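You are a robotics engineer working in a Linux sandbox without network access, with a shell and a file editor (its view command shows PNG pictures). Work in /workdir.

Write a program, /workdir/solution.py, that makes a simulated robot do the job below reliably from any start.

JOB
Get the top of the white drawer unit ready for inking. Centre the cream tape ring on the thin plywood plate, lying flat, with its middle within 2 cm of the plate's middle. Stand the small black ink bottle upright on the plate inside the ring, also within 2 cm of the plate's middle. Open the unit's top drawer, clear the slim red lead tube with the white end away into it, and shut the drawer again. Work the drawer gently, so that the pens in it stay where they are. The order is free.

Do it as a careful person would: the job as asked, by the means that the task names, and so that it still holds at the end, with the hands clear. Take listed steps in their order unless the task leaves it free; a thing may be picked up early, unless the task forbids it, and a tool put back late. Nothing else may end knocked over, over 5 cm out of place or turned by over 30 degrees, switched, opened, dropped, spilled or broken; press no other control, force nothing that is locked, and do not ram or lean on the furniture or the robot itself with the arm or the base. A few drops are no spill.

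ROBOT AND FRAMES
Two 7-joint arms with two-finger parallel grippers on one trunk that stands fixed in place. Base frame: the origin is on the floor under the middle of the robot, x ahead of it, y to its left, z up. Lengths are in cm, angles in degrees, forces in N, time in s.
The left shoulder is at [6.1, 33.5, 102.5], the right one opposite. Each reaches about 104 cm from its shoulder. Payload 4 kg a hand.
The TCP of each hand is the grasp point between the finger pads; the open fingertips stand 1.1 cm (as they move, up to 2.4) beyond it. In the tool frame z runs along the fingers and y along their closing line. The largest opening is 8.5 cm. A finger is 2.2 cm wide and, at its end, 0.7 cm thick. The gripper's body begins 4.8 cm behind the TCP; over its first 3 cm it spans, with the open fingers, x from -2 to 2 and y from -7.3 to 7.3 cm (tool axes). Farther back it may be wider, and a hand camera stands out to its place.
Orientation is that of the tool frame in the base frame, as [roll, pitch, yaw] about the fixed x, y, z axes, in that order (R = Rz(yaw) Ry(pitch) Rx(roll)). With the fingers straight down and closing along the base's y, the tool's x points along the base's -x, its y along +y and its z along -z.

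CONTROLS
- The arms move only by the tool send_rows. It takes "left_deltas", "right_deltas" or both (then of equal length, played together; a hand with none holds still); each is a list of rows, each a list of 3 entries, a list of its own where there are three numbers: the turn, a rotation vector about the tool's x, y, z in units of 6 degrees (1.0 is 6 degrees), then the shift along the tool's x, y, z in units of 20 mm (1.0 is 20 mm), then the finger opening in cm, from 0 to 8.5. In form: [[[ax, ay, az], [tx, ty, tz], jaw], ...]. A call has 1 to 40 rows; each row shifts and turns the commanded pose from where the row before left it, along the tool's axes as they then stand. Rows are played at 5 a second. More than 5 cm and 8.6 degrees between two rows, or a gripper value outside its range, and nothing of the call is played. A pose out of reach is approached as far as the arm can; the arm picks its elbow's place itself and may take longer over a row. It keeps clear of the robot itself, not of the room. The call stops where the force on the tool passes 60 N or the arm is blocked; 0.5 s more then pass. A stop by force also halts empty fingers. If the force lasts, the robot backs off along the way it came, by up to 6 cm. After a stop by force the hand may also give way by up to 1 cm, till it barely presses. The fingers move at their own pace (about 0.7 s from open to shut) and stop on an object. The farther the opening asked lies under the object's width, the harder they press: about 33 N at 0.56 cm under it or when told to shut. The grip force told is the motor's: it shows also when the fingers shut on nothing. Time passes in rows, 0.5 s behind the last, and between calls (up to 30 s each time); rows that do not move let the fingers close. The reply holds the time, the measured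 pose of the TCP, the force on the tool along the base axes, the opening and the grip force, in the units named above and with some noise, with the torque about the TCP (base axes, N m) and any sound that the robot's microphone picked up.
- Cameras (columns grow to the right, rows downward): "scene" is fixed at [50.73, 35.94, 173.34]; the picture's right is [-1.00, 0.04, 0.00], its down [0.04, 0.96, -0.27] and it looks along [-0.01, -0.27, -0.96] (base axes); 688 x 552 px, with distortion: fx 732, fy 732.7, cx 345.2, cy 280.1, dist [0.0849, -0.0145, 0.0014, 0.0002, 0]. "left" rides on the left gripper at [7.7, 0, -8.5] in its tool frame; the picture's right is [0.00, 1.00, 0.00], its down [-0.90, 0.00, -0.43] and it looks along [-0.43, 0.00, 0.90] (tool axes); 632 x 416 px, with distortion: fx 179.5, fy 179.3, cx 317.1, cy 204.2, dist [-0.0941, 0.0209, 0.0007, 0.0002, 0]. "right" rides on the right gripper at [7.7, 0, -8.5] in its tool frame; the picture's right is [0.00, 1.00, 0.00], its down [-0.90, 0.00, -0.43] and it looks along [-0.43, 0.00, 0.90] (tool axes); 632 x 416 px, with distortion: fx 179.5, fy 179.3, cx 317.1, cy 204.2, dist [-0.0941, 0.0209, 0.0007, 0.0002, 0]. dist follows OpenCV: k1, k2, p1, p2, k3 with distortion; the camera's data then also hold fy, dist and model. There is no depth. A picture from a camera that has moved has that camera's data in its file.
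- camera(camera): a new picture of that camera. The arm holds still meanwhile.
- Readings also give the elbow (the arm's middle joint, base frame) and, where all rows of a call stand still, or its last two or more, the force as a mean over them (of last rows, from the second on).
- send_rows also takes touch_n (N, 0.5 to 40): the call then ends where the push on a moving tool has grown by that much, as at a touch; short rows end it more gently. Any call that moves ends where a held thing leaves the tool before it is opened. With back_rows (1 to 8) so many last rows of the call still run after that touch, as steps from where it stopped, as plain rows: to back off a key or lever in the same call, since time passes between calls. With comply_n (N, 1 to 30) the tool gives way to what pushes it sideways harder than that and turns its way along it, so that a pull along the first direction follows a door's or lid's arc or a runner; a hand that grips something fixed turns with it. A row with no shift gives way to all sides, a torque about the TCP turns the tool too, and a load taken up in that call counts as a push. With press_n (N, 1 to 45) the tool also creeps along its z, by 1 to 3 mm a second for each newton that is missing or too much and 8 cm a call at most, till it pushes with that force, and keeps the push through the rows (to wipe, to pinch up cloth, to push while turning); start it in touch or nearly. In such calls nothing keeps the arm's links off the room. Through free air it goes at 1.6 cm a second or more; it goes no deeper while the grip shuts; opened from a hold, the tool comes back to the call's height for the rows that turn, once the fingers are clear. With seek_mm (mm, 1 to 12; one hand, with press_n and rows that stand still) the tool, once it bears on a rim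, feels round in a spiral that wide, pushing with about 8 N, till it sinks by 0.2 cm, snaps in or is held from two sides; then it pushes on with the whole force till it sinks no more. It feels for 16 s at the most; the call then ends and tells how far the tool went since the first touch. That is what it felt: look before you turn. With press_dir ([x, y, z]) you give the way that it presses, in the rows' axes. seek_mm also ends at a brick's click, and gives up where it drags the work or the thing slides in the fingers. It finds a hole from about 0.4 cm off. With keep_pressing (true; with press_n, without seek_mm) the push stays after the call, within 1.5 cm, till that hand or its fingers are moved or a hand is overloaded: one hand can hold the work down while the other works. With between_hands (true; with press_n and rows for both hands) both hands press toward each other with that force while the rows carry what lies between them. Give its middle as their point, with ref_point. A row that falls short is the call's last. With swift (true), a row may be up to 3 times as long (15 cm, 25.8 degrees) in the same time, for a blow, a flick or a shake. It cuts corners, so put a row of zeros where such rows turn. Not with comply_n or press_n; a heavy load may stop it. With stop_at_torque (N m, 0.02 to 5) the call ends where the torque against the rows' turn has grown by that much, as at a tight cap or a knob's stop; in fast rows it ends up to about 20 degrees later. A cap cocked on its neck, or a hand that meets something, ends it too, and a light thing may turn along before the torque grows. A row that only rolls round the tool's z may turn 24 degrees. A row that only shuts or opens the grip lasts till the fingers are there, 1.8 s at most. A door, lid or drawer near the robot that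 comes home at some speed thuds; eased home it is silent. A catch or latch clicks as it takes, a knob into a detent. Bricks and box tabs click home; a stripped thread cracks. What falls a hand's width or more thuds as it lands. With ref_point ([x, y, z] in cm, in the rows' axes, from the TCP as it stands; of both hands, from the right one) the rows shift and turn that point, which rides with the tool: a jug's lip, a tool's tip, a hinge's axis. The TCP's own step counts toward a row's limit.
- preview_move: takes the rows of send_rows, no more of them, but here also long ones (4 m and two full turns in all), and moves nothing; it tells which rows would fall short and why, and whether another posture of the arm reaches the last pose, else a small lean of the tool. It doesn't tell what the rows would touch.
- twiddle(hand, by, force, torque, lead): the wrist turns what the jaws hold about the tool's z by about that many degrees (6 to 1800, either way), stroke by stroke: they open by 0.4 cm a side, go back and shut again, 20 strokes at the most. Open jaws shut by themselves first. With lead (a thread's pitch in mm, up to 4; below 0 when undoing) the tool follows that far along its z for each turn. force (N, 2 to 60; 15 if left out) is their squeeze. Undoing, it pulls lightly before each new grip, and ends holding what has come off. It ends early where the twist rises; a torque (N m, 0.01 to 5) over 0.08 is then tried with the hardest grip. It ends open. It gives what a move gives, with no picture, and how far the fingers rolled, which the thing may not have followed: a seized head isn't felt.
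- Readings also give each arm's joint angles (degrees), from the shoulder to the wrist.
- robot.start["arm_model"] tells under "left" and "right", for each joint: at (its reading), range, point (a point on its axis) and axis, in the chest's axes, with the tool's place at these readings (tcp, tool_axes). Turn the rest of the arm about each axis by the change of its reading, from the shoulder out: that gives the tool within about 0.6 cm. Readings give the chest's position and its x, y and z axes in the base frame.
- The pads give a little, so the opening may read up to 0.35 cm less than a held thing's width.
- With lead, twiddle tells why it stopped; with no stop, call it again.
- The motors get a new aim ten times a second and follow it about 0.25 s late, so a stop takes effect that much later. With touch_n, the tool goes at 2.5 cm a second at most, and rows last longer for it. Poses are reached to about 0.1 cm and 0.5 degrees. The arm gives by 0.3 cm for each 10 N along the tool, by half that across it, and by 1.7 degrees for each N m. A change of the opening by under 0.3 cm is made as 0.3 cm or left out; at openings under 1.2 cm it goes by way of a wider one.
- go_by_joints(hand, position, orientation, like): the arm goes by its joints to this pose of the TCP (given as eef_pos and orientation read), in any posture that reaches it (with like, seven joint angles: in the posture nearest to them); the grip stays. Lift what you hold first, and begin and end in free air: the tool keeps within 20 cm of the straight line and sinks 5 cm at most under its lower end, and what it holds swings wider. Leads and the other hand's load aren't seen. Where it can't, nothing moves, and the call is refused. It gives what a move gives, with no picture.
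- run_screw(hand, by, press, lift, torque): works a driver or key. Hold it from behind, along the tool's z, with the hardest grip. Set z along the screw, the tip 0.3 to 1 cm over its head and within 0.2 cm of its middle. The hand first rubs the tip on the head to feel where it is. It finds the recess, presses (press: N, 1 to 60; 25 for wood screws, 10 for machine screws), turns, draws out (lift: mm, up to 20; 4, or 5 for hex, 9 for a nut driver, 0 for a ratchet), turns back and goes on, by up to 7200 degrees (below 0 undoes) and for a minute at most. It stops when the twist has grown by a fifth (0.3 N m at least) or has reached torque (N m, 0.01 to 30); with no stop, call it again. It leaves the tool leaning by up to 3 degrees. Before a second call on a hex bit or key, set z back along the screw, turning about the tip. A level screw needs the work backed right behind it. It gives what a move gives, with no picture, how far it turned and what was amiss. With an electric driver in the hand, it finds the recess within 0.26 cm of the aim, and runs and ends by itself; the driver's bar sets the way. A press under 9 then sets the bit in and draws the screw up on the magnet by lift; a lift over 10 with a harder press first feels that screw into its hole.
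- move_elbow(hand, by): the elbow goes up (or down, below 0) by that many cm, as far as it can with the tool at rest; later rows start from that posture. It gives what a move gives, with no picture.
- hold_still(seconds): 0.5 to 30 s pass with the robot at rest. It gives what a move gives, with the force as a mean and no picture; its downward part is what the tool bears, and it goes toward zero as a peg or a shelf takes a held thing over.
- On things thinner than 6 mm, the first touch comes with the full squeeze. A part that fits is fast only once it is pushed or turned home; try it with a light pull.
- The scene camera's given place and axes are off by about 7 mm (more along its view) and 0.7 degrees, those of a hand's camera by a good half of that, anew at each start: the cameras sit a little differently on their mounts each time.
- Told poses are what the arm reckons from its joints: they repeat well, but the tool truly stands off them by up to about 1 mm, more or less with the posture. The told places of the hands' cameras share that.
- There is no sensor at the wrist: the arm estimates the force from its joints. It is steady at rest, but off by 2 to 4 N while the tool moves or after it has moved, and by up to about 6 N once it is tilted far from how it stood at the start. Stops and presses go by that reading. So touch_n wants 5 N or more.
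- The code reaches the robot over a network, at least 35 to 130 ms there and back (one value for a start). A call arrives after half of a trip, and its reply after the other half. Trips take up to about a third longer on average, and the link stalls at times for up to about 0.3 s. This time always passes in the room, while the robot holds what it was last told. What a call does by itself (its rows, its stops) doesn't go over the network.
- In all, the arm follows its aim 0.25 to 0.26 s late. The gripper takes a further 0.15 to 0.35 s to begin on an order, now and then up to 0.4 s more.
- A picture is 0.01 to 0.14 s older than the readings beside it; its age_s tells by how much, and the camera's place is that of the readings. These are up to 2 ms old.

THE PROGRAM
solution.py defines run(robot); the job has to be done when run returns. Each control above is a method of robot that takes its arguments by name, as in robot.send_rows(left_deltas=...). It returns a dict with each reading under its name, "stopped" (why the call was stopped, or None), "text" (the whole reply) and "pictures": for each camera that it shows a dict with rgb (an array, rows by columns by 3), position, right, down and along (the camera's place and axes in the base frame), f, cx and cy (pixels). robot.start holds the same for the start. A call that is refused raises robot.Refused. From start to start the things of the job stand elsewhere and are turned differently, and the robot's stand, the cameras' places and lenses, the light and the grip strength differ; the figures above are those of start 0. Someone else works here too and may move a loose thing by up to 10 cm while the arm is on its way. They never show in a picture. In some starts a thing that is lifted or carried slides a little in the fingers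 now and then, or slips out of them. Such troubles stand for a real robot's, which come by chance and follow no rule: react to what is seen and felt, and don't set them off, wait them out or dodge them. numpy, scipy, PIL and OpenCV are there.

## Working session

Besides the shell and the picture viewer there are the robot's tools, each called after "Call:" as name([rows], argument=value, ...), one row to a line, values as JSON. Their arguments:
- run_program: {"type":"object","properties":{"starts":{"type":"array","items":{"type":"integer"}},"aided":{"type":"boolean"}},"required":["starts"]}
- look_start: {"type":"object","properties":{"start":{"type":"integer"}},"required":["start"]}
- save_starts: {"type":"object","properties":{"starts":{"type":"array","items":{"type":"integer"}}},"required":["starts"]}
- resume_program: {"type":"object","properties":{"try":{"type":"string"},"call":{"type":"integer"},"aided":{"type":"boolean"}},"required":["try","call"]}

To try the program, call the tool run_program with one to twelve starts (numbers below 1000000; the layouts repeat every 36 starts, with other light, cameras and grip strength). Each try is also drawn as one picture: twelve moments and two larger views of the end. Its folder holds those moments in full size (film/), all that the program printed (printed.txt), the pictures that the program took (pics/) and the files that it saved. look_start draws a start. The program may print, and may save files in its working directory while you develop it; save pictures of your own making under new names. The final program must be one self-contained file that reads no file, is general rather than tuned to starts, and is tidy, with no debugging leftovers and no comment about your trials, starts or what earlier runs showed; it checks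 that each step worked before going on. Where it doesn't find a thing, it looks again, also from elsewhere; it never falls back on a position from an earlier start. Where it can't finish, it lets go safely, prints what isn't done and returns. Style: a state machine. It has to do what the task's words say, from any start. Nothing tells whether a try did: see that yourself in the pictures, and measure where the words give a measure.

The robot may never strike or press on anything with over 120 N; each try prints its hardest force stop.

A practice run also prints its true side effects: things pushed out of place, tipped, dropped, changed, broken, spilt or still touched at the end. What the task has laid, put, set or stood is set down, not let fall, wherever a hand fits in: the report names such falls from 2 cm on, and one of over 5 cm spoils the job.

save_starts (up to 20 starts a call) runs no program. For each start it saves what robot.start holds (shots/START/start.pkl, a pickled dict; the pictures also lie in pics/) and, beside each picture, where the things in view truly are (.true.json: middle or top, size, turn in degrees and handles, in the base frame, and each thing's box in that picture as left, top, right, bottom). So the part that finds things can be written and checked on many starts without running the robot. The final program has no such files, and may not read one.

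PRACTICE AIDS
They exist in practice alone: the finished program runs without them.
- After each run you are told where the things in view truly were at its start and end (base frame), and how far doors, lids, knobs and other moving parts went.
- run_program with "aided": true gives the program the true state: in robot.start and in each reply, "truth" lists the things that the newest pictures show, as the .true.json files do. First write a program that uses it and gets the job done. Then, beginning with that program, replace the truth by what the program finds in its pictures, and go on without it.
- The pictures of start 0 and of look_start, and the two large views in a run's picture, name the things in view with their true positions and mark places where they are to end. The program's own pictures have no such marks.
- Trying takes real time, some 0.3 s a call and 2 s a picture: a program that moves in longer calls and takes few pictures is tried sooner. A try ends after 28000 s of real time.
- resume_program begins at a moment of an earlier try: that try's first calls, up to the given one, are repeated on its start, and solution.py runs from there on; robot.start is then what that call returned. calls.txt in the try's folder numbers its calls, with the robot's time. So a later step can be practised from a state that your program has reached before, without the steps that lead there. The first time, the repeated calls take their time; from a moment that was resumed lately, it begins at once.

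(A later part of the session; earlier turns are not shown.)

View /workdir/dev/m_scene0.jpg

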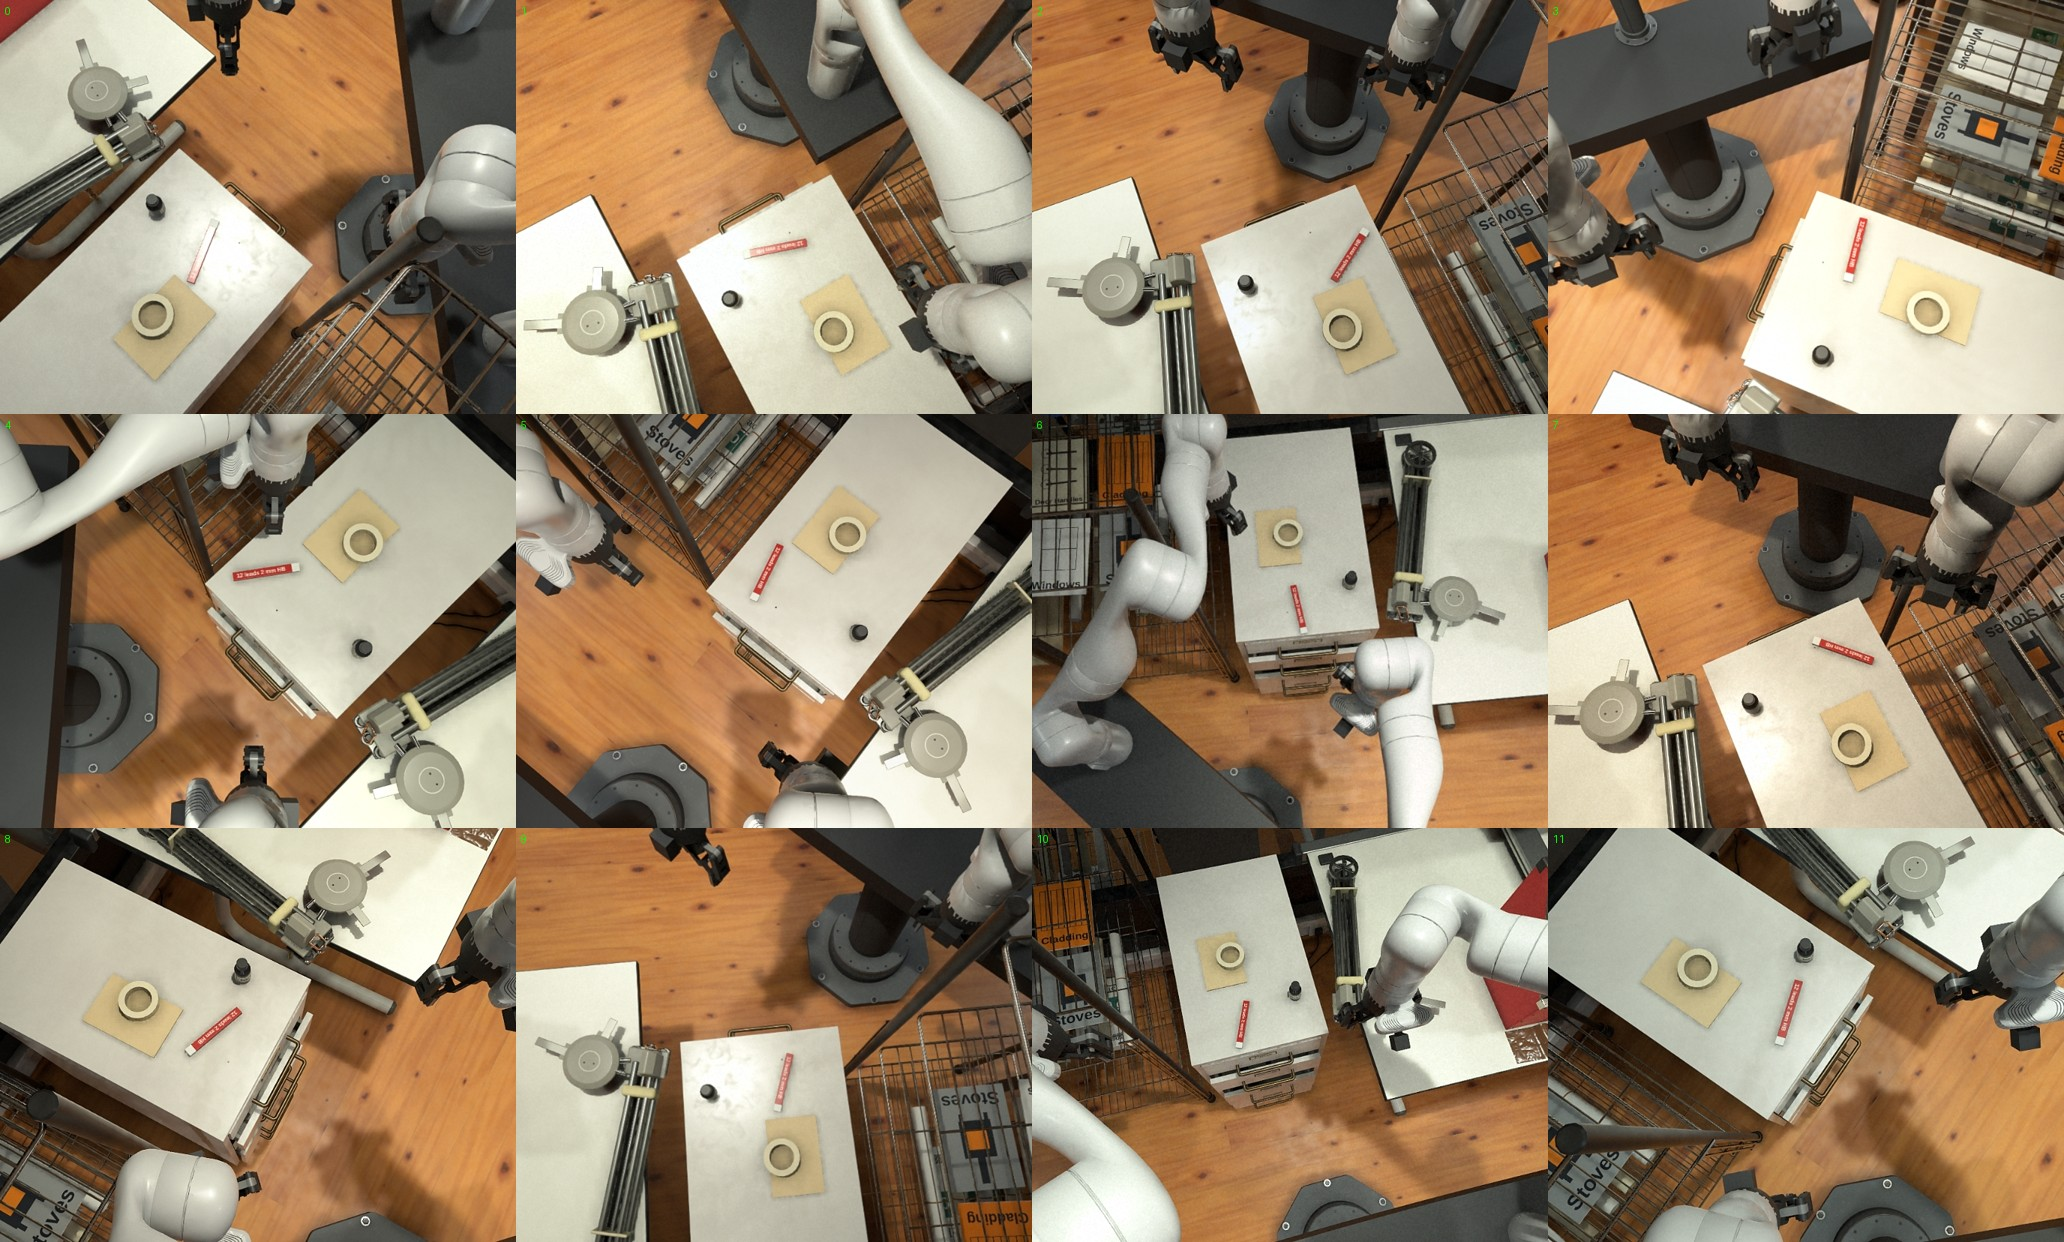

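View /workdir/dev/m_scene1.jpg

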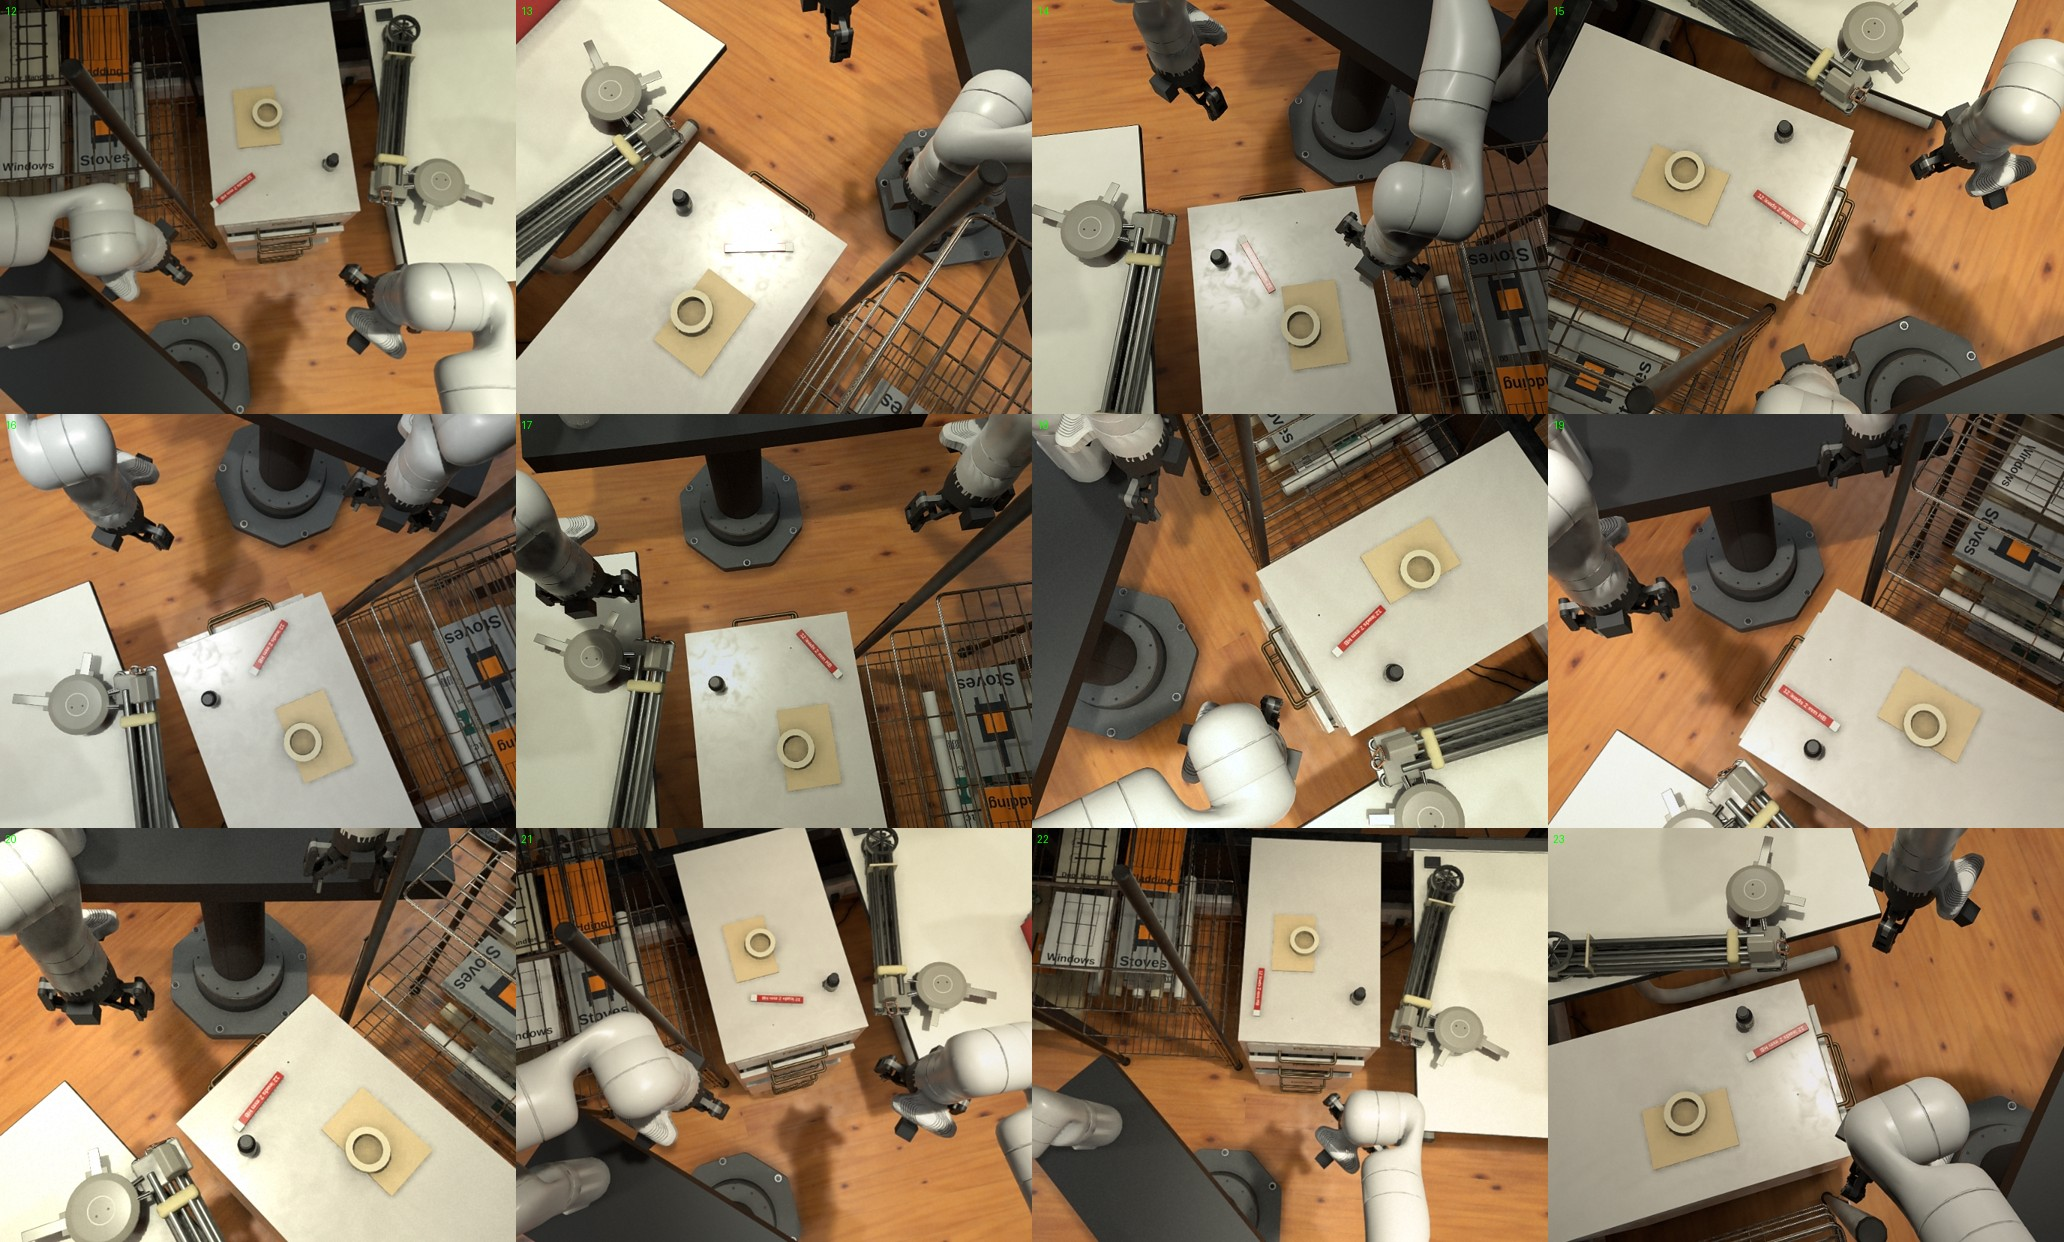

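View /workdir/dev/m_scene2.jpg

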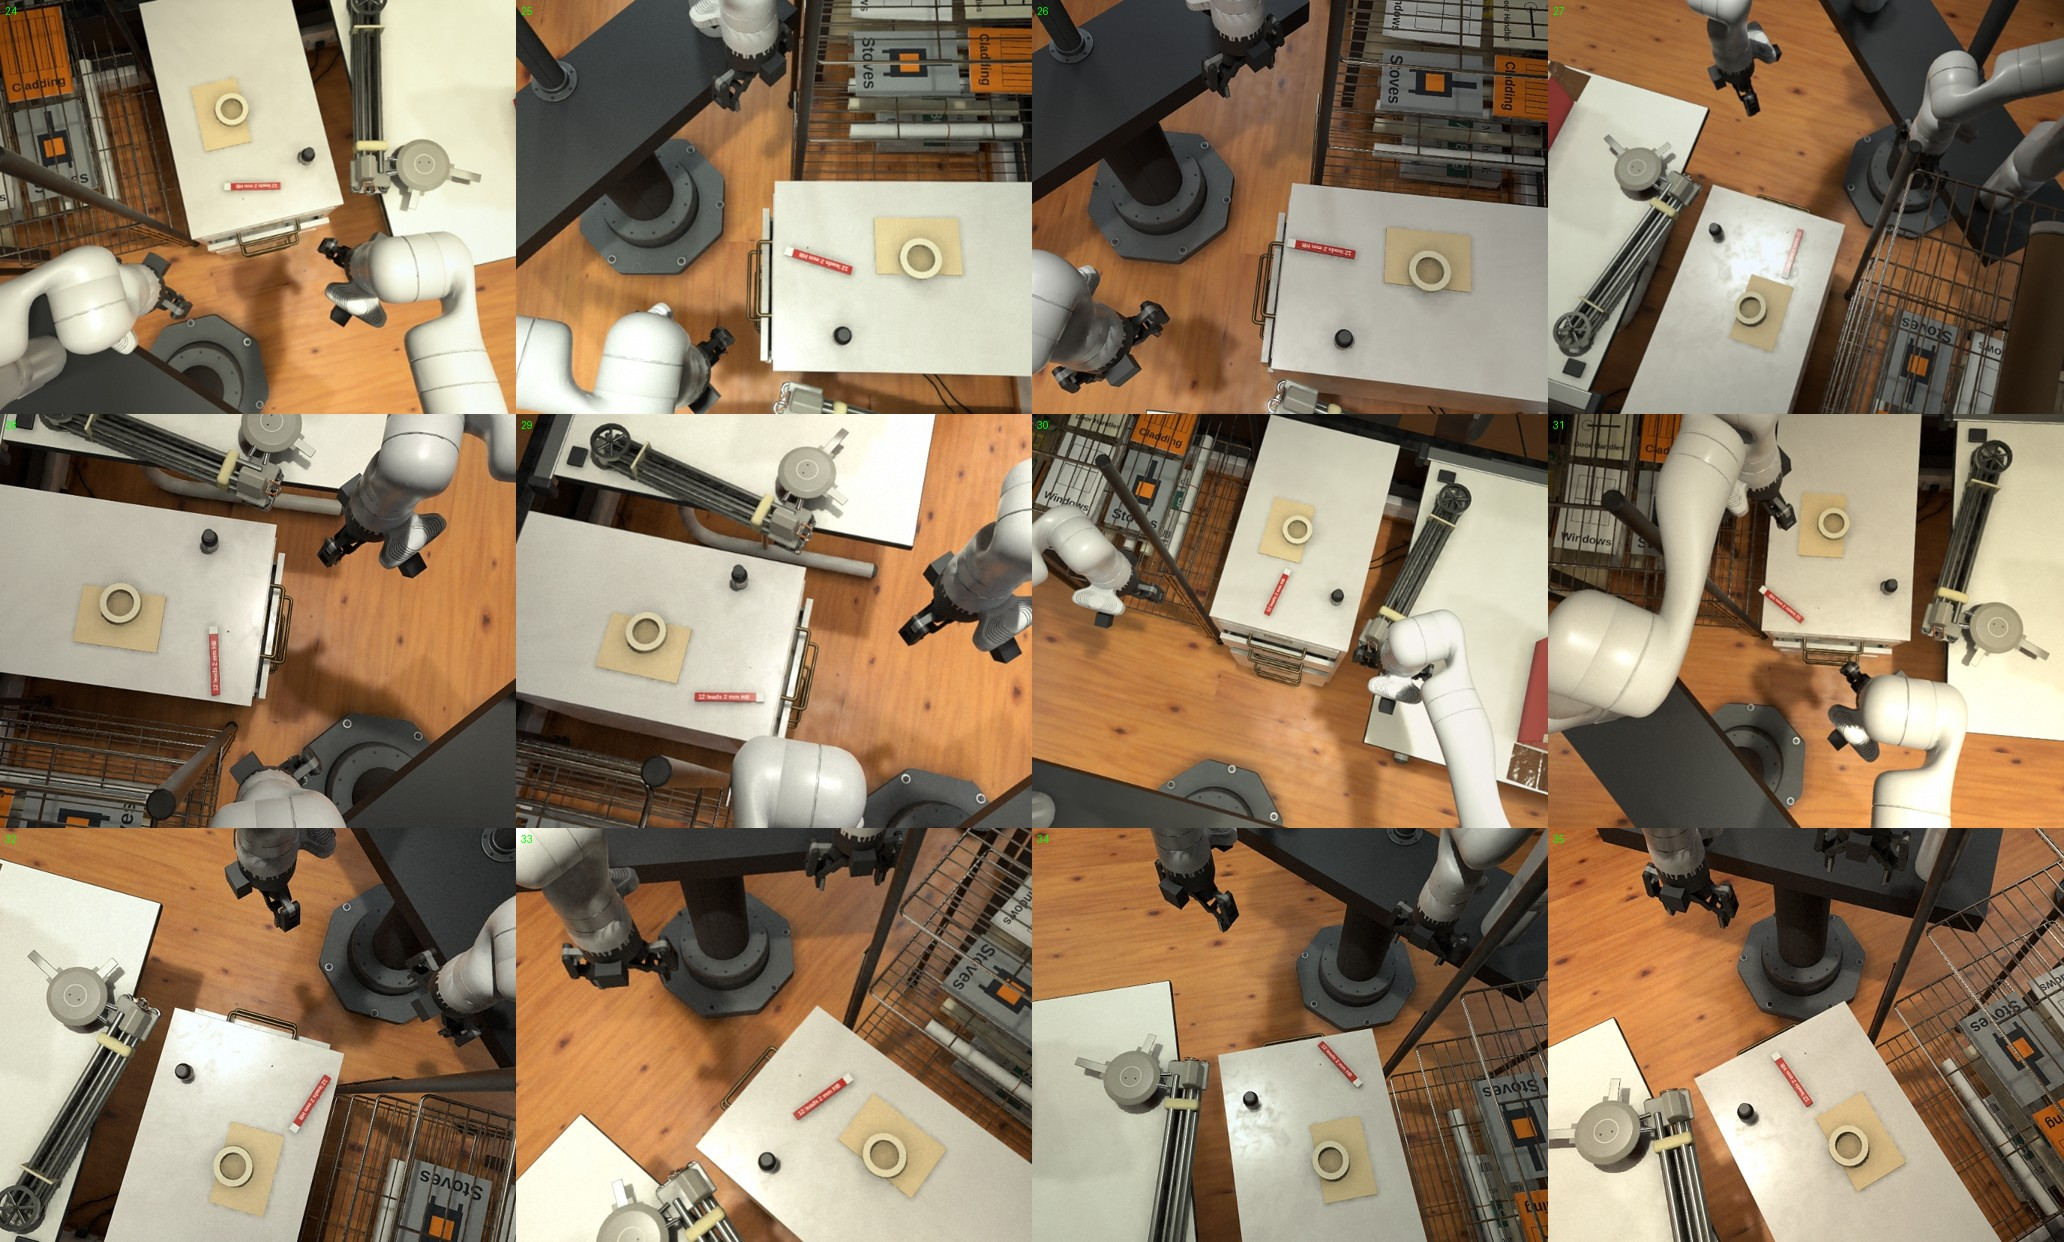

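View /workdir/dev/m_right0.jpg

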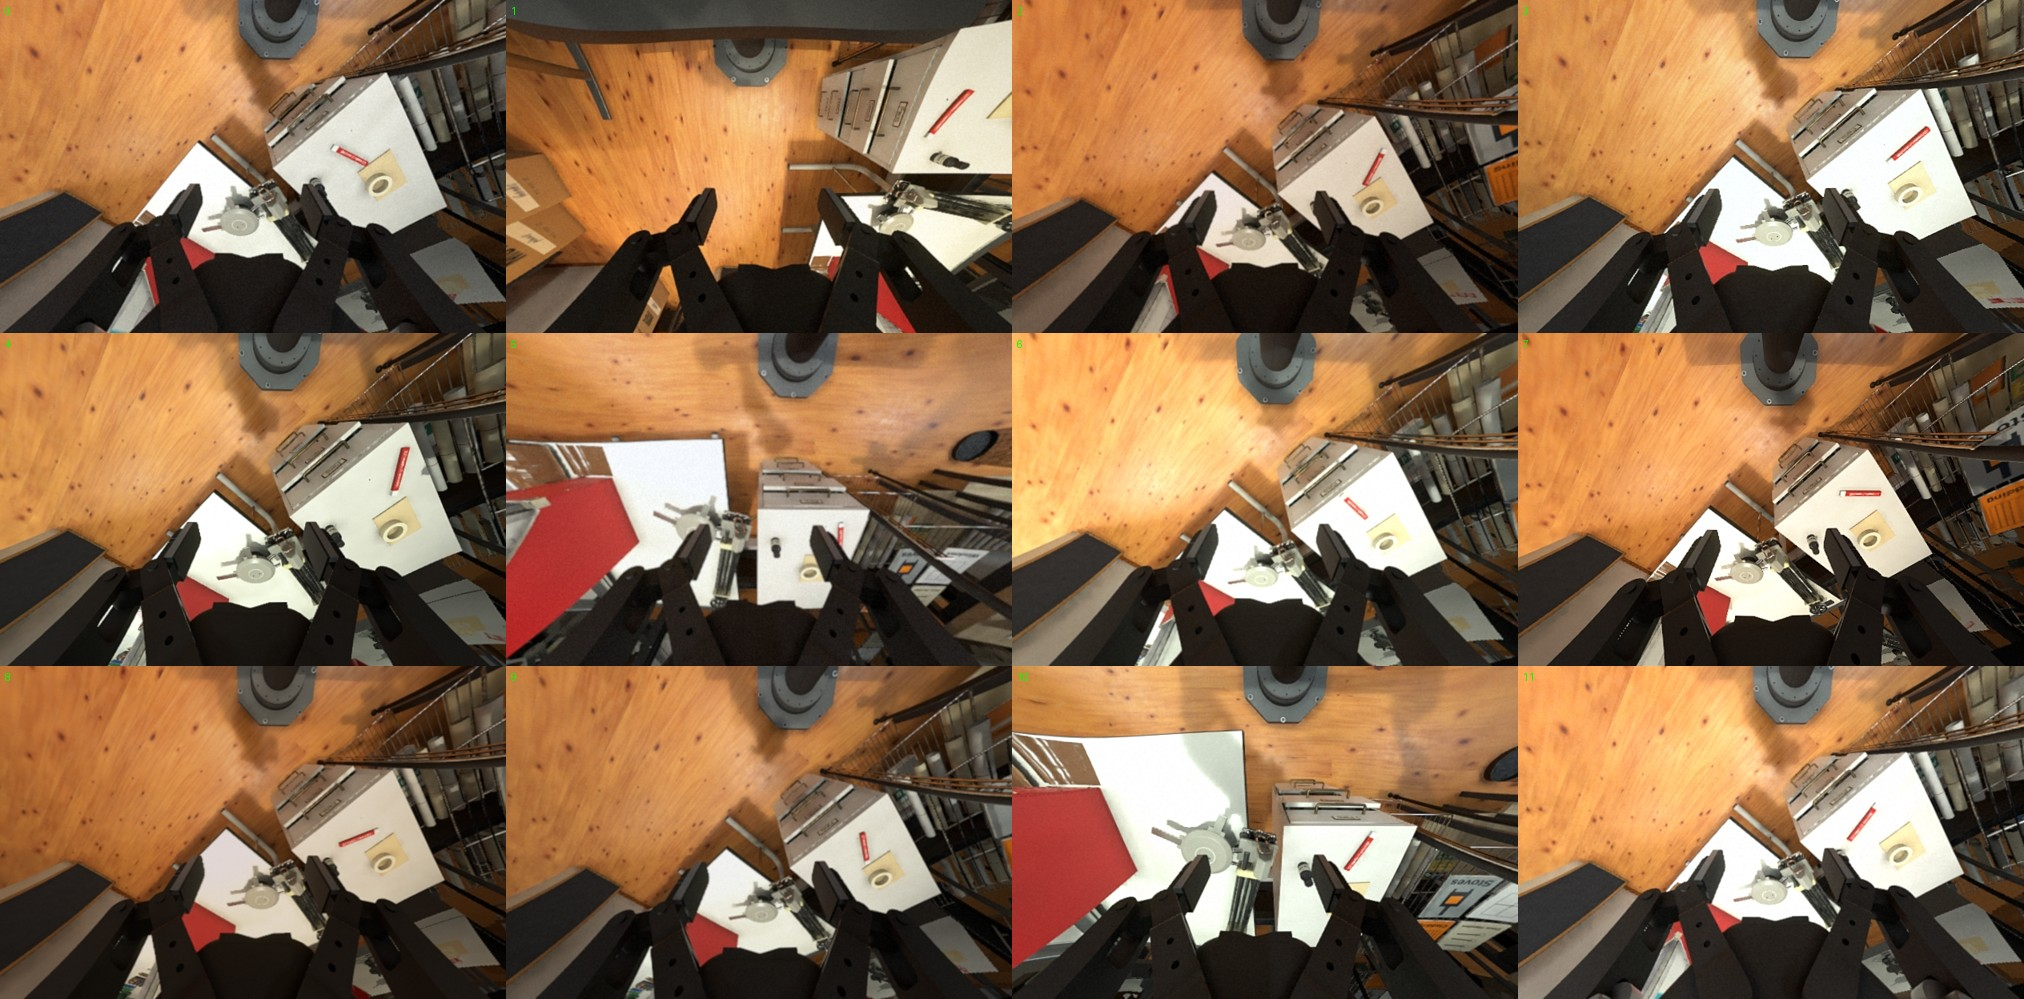

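```bash
cd /workdir; cat > dev/common.py <<'E'
import json,pickle,numpy as np,cv2
def start(s): return pickle.load(open(f'/workdir/shots/{s}/start.pkl','rb'))
def truth(s):
    th={}
    for c in ['left','right','scene']:
        for t in json.load(open(f'/workdir/shots/{s}/pics/000_{c}.true.json'))['things']:
            if t['name']=='drafting tape' and t['centre'][2]>80: continue
            th[t['name']]=t
    return th
def hframe(s):
    t=truth(s)['white unit top drawer']; a=-np.array(t['axis']); a/=np.linalg.norm(a)
    R=np.array([a,[-a[1],a[0],0],[0,0,1]]).T
    o=np.array(t['handles'][0]); o[2]=0
    return R,o
def proj(c,P):
    P=np.asarray(P,float); d=P-np.array(c['position'])
    z=d@np.array(c['along']); x=d@np.array(c['right'])/z; y=d@np.array(c['down'])/z
    k1,k2,p1,p2,k3=c['dist']; r2=x*x+y*y; g=1+k1*r2+k2*r2*r2+k3*r2**3
    return np.stack([c['f']*(x*g+2*p1*x*y+p2*(r2+2*x*x))+c['cx'],c['fy']*(y*g+p1*(r2+2*y*y)+2*p2*x*y)+c['cy']],-1)
def ray(c,uv):
    K=np.array([[c['f'],0,c['cx']],[0,c['fy'],c['cy']],[0,0,1]])
    p=cv2.undistortPointsIter(np.array(uv,float).reshape(-1,1,2),K,np.array(c['dist'],float),None,None,(3,50,1e-9)).reshape(-1,2)
    d=p[:,:1]*np.array(c['right'])+p[:,1:]*np.array(c['down'])+np.array(c['along'])
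    return d/np.linalg.norm(d,axis=1,keepdims=True)
def tri(rays):
    A=np.zeros((3,3));b=np.zeros(3)
    for o,d in rays:
        M=np.eye(3)-np.outer(d,d);A+=M;b+=M@o
    p=np.linalg.solve(A,b)
    return p,[round(float(np.linalg.norm(np.cross(p-o,d))),2) for o,d in rays]
def loadpic(path):
    c=json.load(open(path+'.json')); c['rgb']=cv2.imread(path+'.png')[...,::-1].copy(); return c
E
cat > dev/room.py <<'E'
from common import *
def R_(s,uv):
    c=start(s)['pictures']['scene'];R,o=hframe(s)
    return R.T@(c['position']-o),R.T@ray(c,[uv])[0]
def m(s,x,y):
    i=s%12; return s,((x-(i%4)*516)/0.75,(y-(i//4)*414)/0.75)
def T(name,l):
    p,e=tri([R_(*a) for a in l]);print(name,p.round(1),e)
T('pole top',[m(0,430,231),m(8,42,1106),m(11,1570,1139),m(12,74,69),m(13,993,175),m(21,566,932),m(22,1122,873),m(29,656,772),m(28,161,805),m(31,1615,500),m(30,1103,460)])
T('pole foot',[m(0,297,333),m(11,1757,1137),m(12,213,245),m(22,1127,1063),m(10,1210,1098),m(6,1236,680),m(28,232,727)])
T('FL corner',[m(0,312,265),m(1,830,175),m(2,1354,186),m(3,1817,191),m(4,205,581),m(5,708,592),m(9,838,1027),m(25,776,181),m(28,252,705)])
T('FR corner',[m(0,181,149),m(1,677,259),m(2,1201,245),m(3,1742,362),m(4,337,716),m(5,845,699),m(9,681,1042),m(25,773,370),m(28,276,524)])
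T('BL corner',[m(10,1157,878),m(21,674,855),m(22,1252,838),m(8,64,858)])
T('BR corner',[m(10,1275,853),m(22,1381,843),m(5,1012,483),m(6,1350,428),m(30,1400,446)])
T('board corner',[m(0,213,52),m(1,591,196),m(2,1132,177),m(7,1629,601),m(9,638,962),m(13,725,44),m(29,914,543)])
for s in range(36):
    R,o=hframe(s);st=start(s);t=truth(s)
    f=lambda p:(R.T@(np.array(p)-o)).round(1).tolist()
    print(s,'base',f([0,0,0])[:2],round(np.degrees(np.arctan2(R[1,0],R[0,0]))),'tube',f(t['lead tube']['centre'])[:2],round((t['lead tube']['yaw']-np.degrees(np.arctan2(R[1,0],R[0,0]))+90)%180-90),'L',f(st['left_eef_pos']),'Lel',f(st['left_elbow']),np.round(st['left_orientation']),np.round(st['right_orientation']))
print({k:f(v['centre']) for k,v in t.items()})
E
cd dev; python3 room.py
```

```text
pole top [  8.5  25.5 133.9] [0.91, 0.27, 0.58, 0.77, 0.81, 1.26, 0.14, 0.38, 0.48, 0.5, 0.57]
pole foot [ 1.2 23.4 70.7] [15.14, 2.57, 4.63, 21.54, 10.41, 10.81, 5.6]
FL corner [ 3.3 18.3 68.2] [1.36, 0.24, 0.65, 1.62, 1.27, 0.37, 2.26, 1.67, 0.53]
FR corner [  3.5 -17.8  68.9] [1.36, 0.33, 0.25, 1.72, 1.14, 0.39, 1.87, 1.61, 0.88]
BL corner [ 16.4   9.7 129.5] [6.0, 3.3, 1.63, 5.0]
BR corner [ 54.6 -16.6  79.8] [0.55, 1.33, 0.44, 1.62, 0.4]
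board corner [-17.4 -27.5  69. ] [1.83, 0.43, 0.71, 1.53, 1.91, 1.38, 1.29]
0 base [-36.5, 33.0] 45 tube [15.6, 0.5] 22 L [0.6, 26.2, 97.8] Lel [-8.3, 52.0, 144.6] [-180.    0. -180.] [-180.    0. -180.]
1 base [-46.5, 33.0] 90 tube [11.1, 0.3] 72 L [31.7, 12.2, 101.0] Lel [1.7, 16.7, 140.3] [ 180.    0. -180.] [ 180.    0. -180.]
2 base [-46.5, 38.0] 45 tube [17.5, 10.3] -56 L [-2.3, 25.2, 92.6] Lel [-7.3, 50.0, 142.3] [-180.    0. -180.] [-180.    0. -180.]
3 base [-41.5, 33.0] 45 tube [14.6, 9.1] -84 L [-4.5, 26.1, 97.5] Lel [-12.9, 51.9, 144.5] [ 180.    0. -180.] [ 180.    0. -180.]
4 base [-41.5, 33.0] 45 tube [13.4, 11.3] -35 L [18.9, 16.0, 90.9] Lel [-10.3, 22.4, 132.0] [-180.    0. -180.] [-180.    0. -180.]
5 base [-61.5, 3.0] 0 tube [14.2, 10.5] 13 L [-4.0, 28.1, 92.2] Lel [-28.6, 44.8, 133.6] [180.   0. 180.] [-180.    0. -180.]
6 base [-46.5, 28.0] 45 tube [10.1, 1.6] 7 L [25.5, 17.5, 92.5] Lel [-4.2, 22.0, 132.8] [-180.    0.  180.] [-180.    0.  180.]
7 base [-41.5, 33.0] 45 tube [12.9, 9.5] 45 L [18.9, 18.2, 101.0] Lel [5.3, 45.6, 139.3] [-180.    0. -180.] [-180.    0. -180.]
8 base [-46.5, 33.0] 45 tube [15.0, 0.6] 70 L [-0.9, 27.0, 90.5] Lel [-7.6, 48.9, 142.9] [ 180.    0. -180.] [-180.   -0. -180.]
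9 base [-41.6, 43.0] 45 tube [14.8, 4.3] -19 L [-4.9, 34.4, 94.3] Lel [-9.7, 59.0, 144.2] [-180.    0. -180.] [ 180.    0. -180.]
10 base [-56.5, -12.0] 0 tube [10.9, 3.2] -21 L [-0.6, 30.5, 100.8] Lel [-27.0, 14.4, 136.8] [-180.    0. -180.] [-180.    0. -180.]
11 base [-41.5, 33.0] 45 tube [11.5, -0.8] -72 L [-4.2, 27.6, 98.6] Lel [-13.9, 53.5, 144.5] [-180.    0. -180.] [180.   0. 180.]
12 base [-41.5, 38.0] 45 tube [11.7, 12.8] -58 L [-5.7, 26.4, 92.6] Lel [-6.8, 50.8, 143.5] [180.   0. 180.] [180.   0. 180.]
13 base [-46.5, 33.0] 45 tube [13.9, 4.8] -53 L [-1.5, 23.4, 91.1] Lel [-2.3, 48.4, 141.0] [ 180.    0. -180.] [180.   0. 180.]
14 base [-41.5, 33.0] 45 tube [17.3, -4.9] 23 L [22.3, 15.2, 91.9] Lel [-4.9, 25.9, 134.2] [180.  -0. 180.] [-180.    0. -180.]
15 base [-41.5, 33.0] 45 tube [10.2, 2.5] -13 L [-4.7, 25.4, 93.2] Lel [-6.4, 49.9, 143.8] [ 180.    0. -180.] [180.   0. 180.]
16 base [-46.5, 33.0] 45 tube [10.3, 3.0] -54 L [-1.0, 26.6, 98.6] Lel [3.9, 56.6, 137.5] [-180.    0. -180.] [180.   0. 180.]
17 base [-56.5, -2.0] 0 tube [11.9, 10.3] 33 L [-2.9, 30.6, 99.1] Lel [-30.5, 17.0, 136.7] [-180.    0.  180.] [-180.    0. -180.]
18 base [-41.5, 33.0] 45 tube [14.6, -2.0] 14 L [-4.3, 27.5, 99.9] Lel [-13.4, 54.4, 144.5] [-180.    0. -180.] [ 180.    0. -180.]
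19 base [-36.5, 38.0] 45 tube [11.0, -5.7] -5 L [0.0, 29.1, 92.3] Lel [-2.2, 52.8, 143.8] [-180.    0. -180.] [-180.    0. -180.]
20 base [-36.5, 33.0] 45 tube [11.1, -4.7] -83 L [0.5, 26.4, 93.8] Lel [-5.9, 50.0, 144.4] [ 180.   -0. -180.] [-180.   -0.  180.]
21 base [-41.5, 33.0] 45 tube [15.7, 2.0] 72 L [-5.3, 22.7, 99.6] Lel [-11.6, 50.2, 144.5] [ 180.    0. -180.] [-180.    0. -180.]
22 base [-46.5, 28.0] 45 tube [16.3, 13.4] -3 L [31.0, 80.9, 91.9] Lel [-0.4, 78.8, 123.0] [-180.    0.  180.] [180.   0. 180.]
23 base [-41.5, 33.0] 45 tube [10.7, -6.3] 13 L [2.2, 18.9, 93.7] Lel [0.1, 45.3, 141.6] [ 180.    0. -180.] [180.   0. 180.]
24 base [-41.5, 33.0] 45 tube [12.0, 1.7] 78 L [-5.3, 22.6, 94.9] Lel [-7.0, 48.3, 143.8] [ 180.    0. -180.] [-180.    0. -180.]
25 base [-36.5, 33.0] 45 tube [11.7, 1.8] -17 L [0.3, 25.2, 94.8] Lel [-5.3, 49.8, 144.4] [ 180.    0. -180.] [180.   0. 180.]
26 base [-41.5, 38.0] 45 tube [10.3, 4.7] -4 L [-5.5, 27.0, 92.3] Lel [-7.7, 50.9, 143.6] [ 180.    0. -180.] [-180.    0.  180.]
27 base [-41.5, 33.0] 45 tube [14.6, 7.6] 0 L [-4.1, 28.8, 99.7] Lel [-11.5, 56.1, 144.3] [-180.    0. -180.] [-180.    0.  180.]
28 base [-36.6, 38.0] 45 tube [11.4, 10.4] -79 L [-0.4, 27.6, 100.6] Lel [-6.7, 55.7, 144.5] [-180.    0. -180.] [-180.    0. -180.]
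29 base [-46.5, 33.0] 45 tube [12.2, 11.0] 12 L [-1.3, 24.3, 97.0] Lel [-2.3, 52.9, 141.2] [-180.    0. -180.] [ 180.    0. -180.]
30 base [-56.5, 8.0] 0 tube [13.6, 2.9] -10 L [-0.9, 29.4, 94.2] Lel [-25.1, 46.6, 135.6] [180.   0. 180.] [ 180.    0. -180.]
31 base [-41.4, 28.0] 45 tube [10.0, 13.5] 55 L [23.8, 15.6, 98.1] Lel [-6.1, 22.8, 135.9] [-180.    0. -180.] [180.   0. 180.]
32 base [-41.5, 33.0] 45 tube [14.8, 13.9] -18 L [-4.6, 25.6, 95.1] Lel [-11.4, 50.3, 144.4] [-180.    0. -180.] [-180.    0. -180.]
33 base [-46.5, 38.0] 45 tube [15.6, 4.0] 75 L [-1.3, 29.8, 94.2] Lel [-4.1, 56.3, 141.9] [ 180.    0. -180.] [-180.    0. -180.]
34 base [-41.5, 33.0] 45 tube [10.5, 8.8] 31 L [-4.7, 25.4, 90.7] Lel [-5.8, 47.9, 143.6] [-180.    0. -180.] [ 180.    0. -180.]
35 base [-41.5, 33.0] 45 tube [13.3, -0.7] 5 L [-5.4, 22.6, 100.6] Lel [-11.5, 50.6, 144.5] [-180.    0.  180.] [ 180.    0. -180.]
{'drafting tape': [30.5, 2.3, 71.3], 'plywood blank': [30.5, 5.0, 70.2], 'ink bottle': [15.5, -12.0, 73.3], 'white unit top drawer': [23.8, 0.1, 61.0], 'lead tube': [13.3, -0.7, 70.4], 'ink bottle cap': [15.5, -12.0, 76.2], 'folded drafting arm protractor head': [6.7, -35.4, 76.6]}
```

```bash
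cd /workdir; cat > dev/probe_base.py <<'E'
import numpy as np, time
from scipy.spatial.transform import Rotation as Rot, Slerp
class B:
    def __init__(s,robot):
        s.r=robot; s.last=robot.start; s.jaw={h:min(8.5,robot.start[h+'_finger_gap']) for h in('left','right')}
    def pose(s,h):
        return np.array(s.last[h+'_eef_pos']),Rot.from_euler('xyz',s.last[h+'_orientation'],degrees=True).as_matrix()
    def rows(s,h,p,R,jaw=None,step=3.0,turn=8.0,frm=None):
        p0,R0=frm or s.pose(h); jaw=s.jaw[h] if jaw is None else jaw
        rv=Rot.from_matrix(R0.T@R).as_rotvec()
        n=int(max(1,np.ceil(np.linalg.norm(p-p0)/step),np.ceil(np.degrees(np.linalg.norm(rv))/turn)))
        out=[];Ri=R0
        for i in range(n):
            out.append([(np.degrees(rv)/n/6).tolist(),(Ri.T@(p-p0)/n/2).tolist(),jaw]); Ri=Ri@Rot.from_rotvec(rv/n).as_matrix()
        return out
    def move(s,h,p,R,jaw=None,step=3.0,turn=8.0,hold=0,**kw):
        p=np.array(p,float); rows=s.rows(h,p,R,jaw,step,turn)
        if jaw is not None: s.jaw[h]=jaw
        rows+=[[[0,0,0],[0,0,0],s.jaw[h]]]*hold
        for i in range(0,len(rows),40):
            t=time.time(); s.last=s.r.send_rows(**{h+'_deltas':rows[i:i+40]},**kw)
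            if s.last['stopped']: break
        q,Q=s.pose(h)
        print('move',h,p.round(1),'err',(q-p).round(2),round(np.degrees(Rot.from_matrix(R.T@Q).magnitude()),1),'stop',s.last['stopped'],'q',s.last[h+'_joint angles'],'el',s.last[h+'_elbow'],'F',s.last[h+'_force'],'gap',s.last[h+'_finger_gap'],'t',s.last['clock'],list(s.last.get('pictures',{})),round(time.time()-t,1))
        return s.last
def tool(head,tilt,roll=0):
    """z tilted from straight down toward heading; x (camera) on the far/top side at roll 0"""
    h=np.radians(head);t=np.radians(tilt)
    z=np.array([np.sin(t)*np.cos(h),np.sin(t)*np.sin(h),-np.cos(t)]);x=np.array([np.cos(t)*np.cos(h),np.cos(t)*np.sin(h),np.sin(t)])
    return np.array([x,np.cross(z,x),z]).T@Rot.from_euler('z',roll,degrees=True).as_matrix()
def frame(truth):
    t=[t for t in truth if t['name']=='white unit top drawer'][0]; a=-np.array(t['axis']); a/=np.linalg.norm(a)
    R=np.array([a,[-a[1],a[0],0],[0,0,1]]).T; o=np.array(t['handles'][0]); o[2]=0
    return R,o,np.degrees(np.arctan2(a[1],a[0]))
E
cat dev/probe_base.py > solution.py; cat >> solution.py <<'E'
def run(robot):
    b=B(robot); U,o,yaw=frame(robot.start['truth']); W=lambda *p:o+U@np.array(p,float)
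    p,R=b.pose('right')
    pv=robot.preview_move(right_deltas=b.rows('right',W(30,5,72),tool(yaw,30),step=30,turn=60)); print(pv)
    b.move('right',p,tool(90,0))
    print(b.last['text'])
    b.move('right',W(-10,0,90),tool(yaw,20))
    c=robot.camera(camera='right'); print({k:v for k,v in c.items() if k not in('pictures','truth')}); robot.camera(camera='scene')
    b.move('right',W(-8,0,66),tool(yaw,70))
    robot.camera(camera='right'); robot.camera(camera='scene')
    b.move('right',W(-8,0,68),tool(yaw,55,90),jaw=4)
    robot.camera(camera='right'); robot.camera(camera='scene')
    b.move('right',W(-8,0,68),tool(yaw,55,0),jaw=8.5)
    b.move('right',W(-8,0,88),tool(yaw,45,0))
    b.move('right',W(10,3,85),tool(yaw,45,0))
    robot.camera(camera='right')
    b.move('right',W(26,3,80),tool(yaw,55,0))
    robot.camera(camera='right'); robot.camera(camera='scene'); robot.camera(camera='left')
E
```

```text
(no output)
```

Call:
run_program(starts=[3], aided=true)

```text
start 3: the program ran to its end; ended at 21 s after 19 calls; force stops 0; side effects: none; picture: runs/003_start3/film.png
truly, at the start (base frame, cm): drafting tape middle [72.7, 29.2, 71.3], turned -45.0 degrees; plywood blank middle [70.7, 31.1, 70.2], turned 45.0 degrees; ink bottle middle [72.1, 8.5, 73.3], turned -45.0 degrees; white unit top drawer middle [69.5, 22.9, 61.0], slid to 0.6 (shut 0.0, open 38.0); lead tube middle [56.6, 22.8, 70.4], turned -39.0 degrees; folded drafting arm protractor head middle [82.5, -14.3, 76.6], turned to -0.0 degrees (shut -45.0, open 45.0); ink bottle cap middle [72.1, 8.5, 76.2], turned -45.0 degrees
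truly, at the end (base frame, cm): drafting tape middle [72.7, 29.2, 71.3], turned -45.0 degrees; plywood blank middle [70.7, 31.1, 70.2], turned 45.0 degrees; ink bottle middle [72.1, 8.5, 73.3], turned -45.0 degrees; white unit top drawer middle [69.5, 22.9, 61.0], slid to 0.6 (shut 0.0, open 38.0); lead tube middle [56.6, 22.8, 70.4], turned -39.0 degrees; ink bottle cap middle [72.1, 8.5, 76.2], turned -45.0 degrees; white unit second drawer middle [67.9, 21.3, 49.9], slid to 3.0 (shut 0.0, open 38.0); folded drafting arm middle [96.1, 0.0, 75.3], turned -58.0 degrees; spring clip jaw middle [55.0, 12.1, 48.4], turned to -0.0 degrees (shut 0.0, open 24.0); spring clip jaw middle [60.1, 6.8, 48.4], turned to -0.0 degrees (shut 0.0, open 24.0); brochure middle [43.4, 58.1, 71.2], turned -45.0 degrees; white unit third drawer middle [70.2, 23.6, 37.2], slid to 0.0 (shut 0.0, open 38.0)
truly, parts that move: white unit top drawer slides from 0 (shut) to 380 (open) mm: 6 at the start, 6 to 6 on the way, 6 at the end; folded drafting arm protractor head turns from -45 (shut) to 45 (open) degrees: -0 at the start, -0 to -0 on the way, -0 at the end; spring clip jaw turns from 0 (shut) to 24 (open) degrees: -0 at the start, -0 to -0 on the way, -0 at the end; spring clip jaw turns from 0 (shut) to 24 (open) degrees: -0 at the start, -0 to -0 on the way, -0 at the end; spring clip jaw turns from 0 (shut) to 24 (open) degrees: -0 at the start, -0 to -0 on the way, -0 at the end; white unit second drawer slides from 0 (shut) to 380 (open) mm: 30 at the start, 30 to 30 on the way, 30 at the end; white unit third drawer slides from 0 (shut) to 380 (open) mm: 0 at the start, 0 to 0 on the way, 0 at the end
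5.7, -23.8, 76.3]], 'moves': 'turns', 'axis': [0.0, 0.0, 1.0], 'pivot': [82.6, -14.0, 70.5], 'now': -0.0, 'shut_open': [-45.0, 45.0]}, {'name': 'ink bottle cap', 'centre': [72.1, 8.5, 76.2], 'size': [2.1, 2.1, 1.5], 'yaw': -45.0, 'tilt': 0, 'foot_top_z': [75.5, 77.0]}], 'pictures': {}}
move right [ 52.5 -14.4  97.2] err [ 0.02 -0.06  0.01] 0.3 stop None q [10.4, 31.0, -18.4, 80.4, 9.9, 70.6, 60.3] el [27.2, -29.7, 138.7] F [-1.0, -1.2, 1.8] gap 8.53 t 3.1 [] 5.9
clock: 3.1
left_eef_pos: [31.04, 21.26, 97.49]
left_orientation: [180.0, 0.0, -179.9]
left_force: [0.0, 0.1, 0.1]
left_moment: [-0.02, -0.01, -0.02]
left_finger_gap: 8.53
left_finger_force: 0.2
left_joint angles: [6.6, 1.5, -18.5, 119.4, 0.5, 59.2, 154.5]
left_elbow: [6.88, 33.51, 144.51]
right_eef_pos: [52.48, -14.47, 97.2]
right_orientation: [-179.7, 0.1, 90.1]
right_force: [-1.0, -1.2, 1.8]
right_moment: [0.24, -0.07, -0.2]
right_finger_gap: 8.53
right_finger_force: 0.2
right_joint angles: [10.4, 31.0, -18.4, 80.4, 9.9, 70.6, 60.3]
right_elbow: [27.2, -29.7, 138.7]
right joints allow a turn about the tool's z of: [290.0, -150.0]
chest position: [0.01, -0.0, 102.46]
chest axes: [[1.0, 0.0, 0.0], [0.0, 1.0, 0.0], [0.0, 0.0, 1.0]]
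move right [45.6 -1.1 90. ] err [0.01 0.09 0.05] 0.4 stop None q [31.6, 24.9, -7.7, 108.9, 2.1, 26.1, 5.2] el [21.3, -24.19, 140.7] F [1.1, -2.7, 0.8] gap 8.53 t 5.2 [] 3.7
{'stopped': None, 'text': 'taken', 'taken': ''}
move right [47.   0.3 66. ] err [ 0.03 -0.04 -0.02] 0.4 stop None q [18.9, 91.7, -12.0, 124.5, 19.7, -98.8, 24.8] el [46.0, -19.89, 101.4] F [4.4, -1.2, 1.4] gap 8.53 t 8.4 [] 6.4
move right [47.   0.3 68. ] err [-0.03  0.02  0.01] 0.2 stop None q [-6.9, 94.4, -48.8, 129.0, 1.6, -72.2, -21.9] el [47.6, -38.81, 99.7] F [3.7, 1.4, 0.2] gap 4.03 t 11.6 [] 5.5
move right [47.   0.3 68. ] err [-0.01  0.04 -0.02] 0.3 stop None q [18.4, 76.5, -17.5, 129.7, 7.8, -75.7, 25.0] el [45.02, -20.6, 112.5] F [4.0, 0.5, 1.3] gap 8.5 t 14.8 [] 5.4
move right [47.   0.3 88. ] err [ 0.02 -0.02 -0.02] 0.5 stop None q [16.7, 31.3, -23.5, 130.0, -7.0, -23.5, 20.7] el [26.92, -27.3, 138.59] F [3.1, 0.4, -0.1] gap 8.5 t 16.8 [] 3.5
move right [57.6 15.2 85. ] err [ 0.1  -0.09  0.01] 0.3 stop None q [36.0, 46.0, -9.1, 97.6, -17.7, -8.7, 23.8] el [30.71, -15.72, 131.8] F [2.1, 0.2, 0.6] gap 8.5 t 18.8 [] 3.9
move right [69.  26.5 80. ] err [0.09 0.02 0.04] 0.3 stop None q [38.6, 66.8, -8.6, 67.0, -15.7, -8.9, 23.8] el [36.5, -9.31, 119.11] F [3.6, -0.2, 1.0] gap 8.5 t 20.7 [] 2.7
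```

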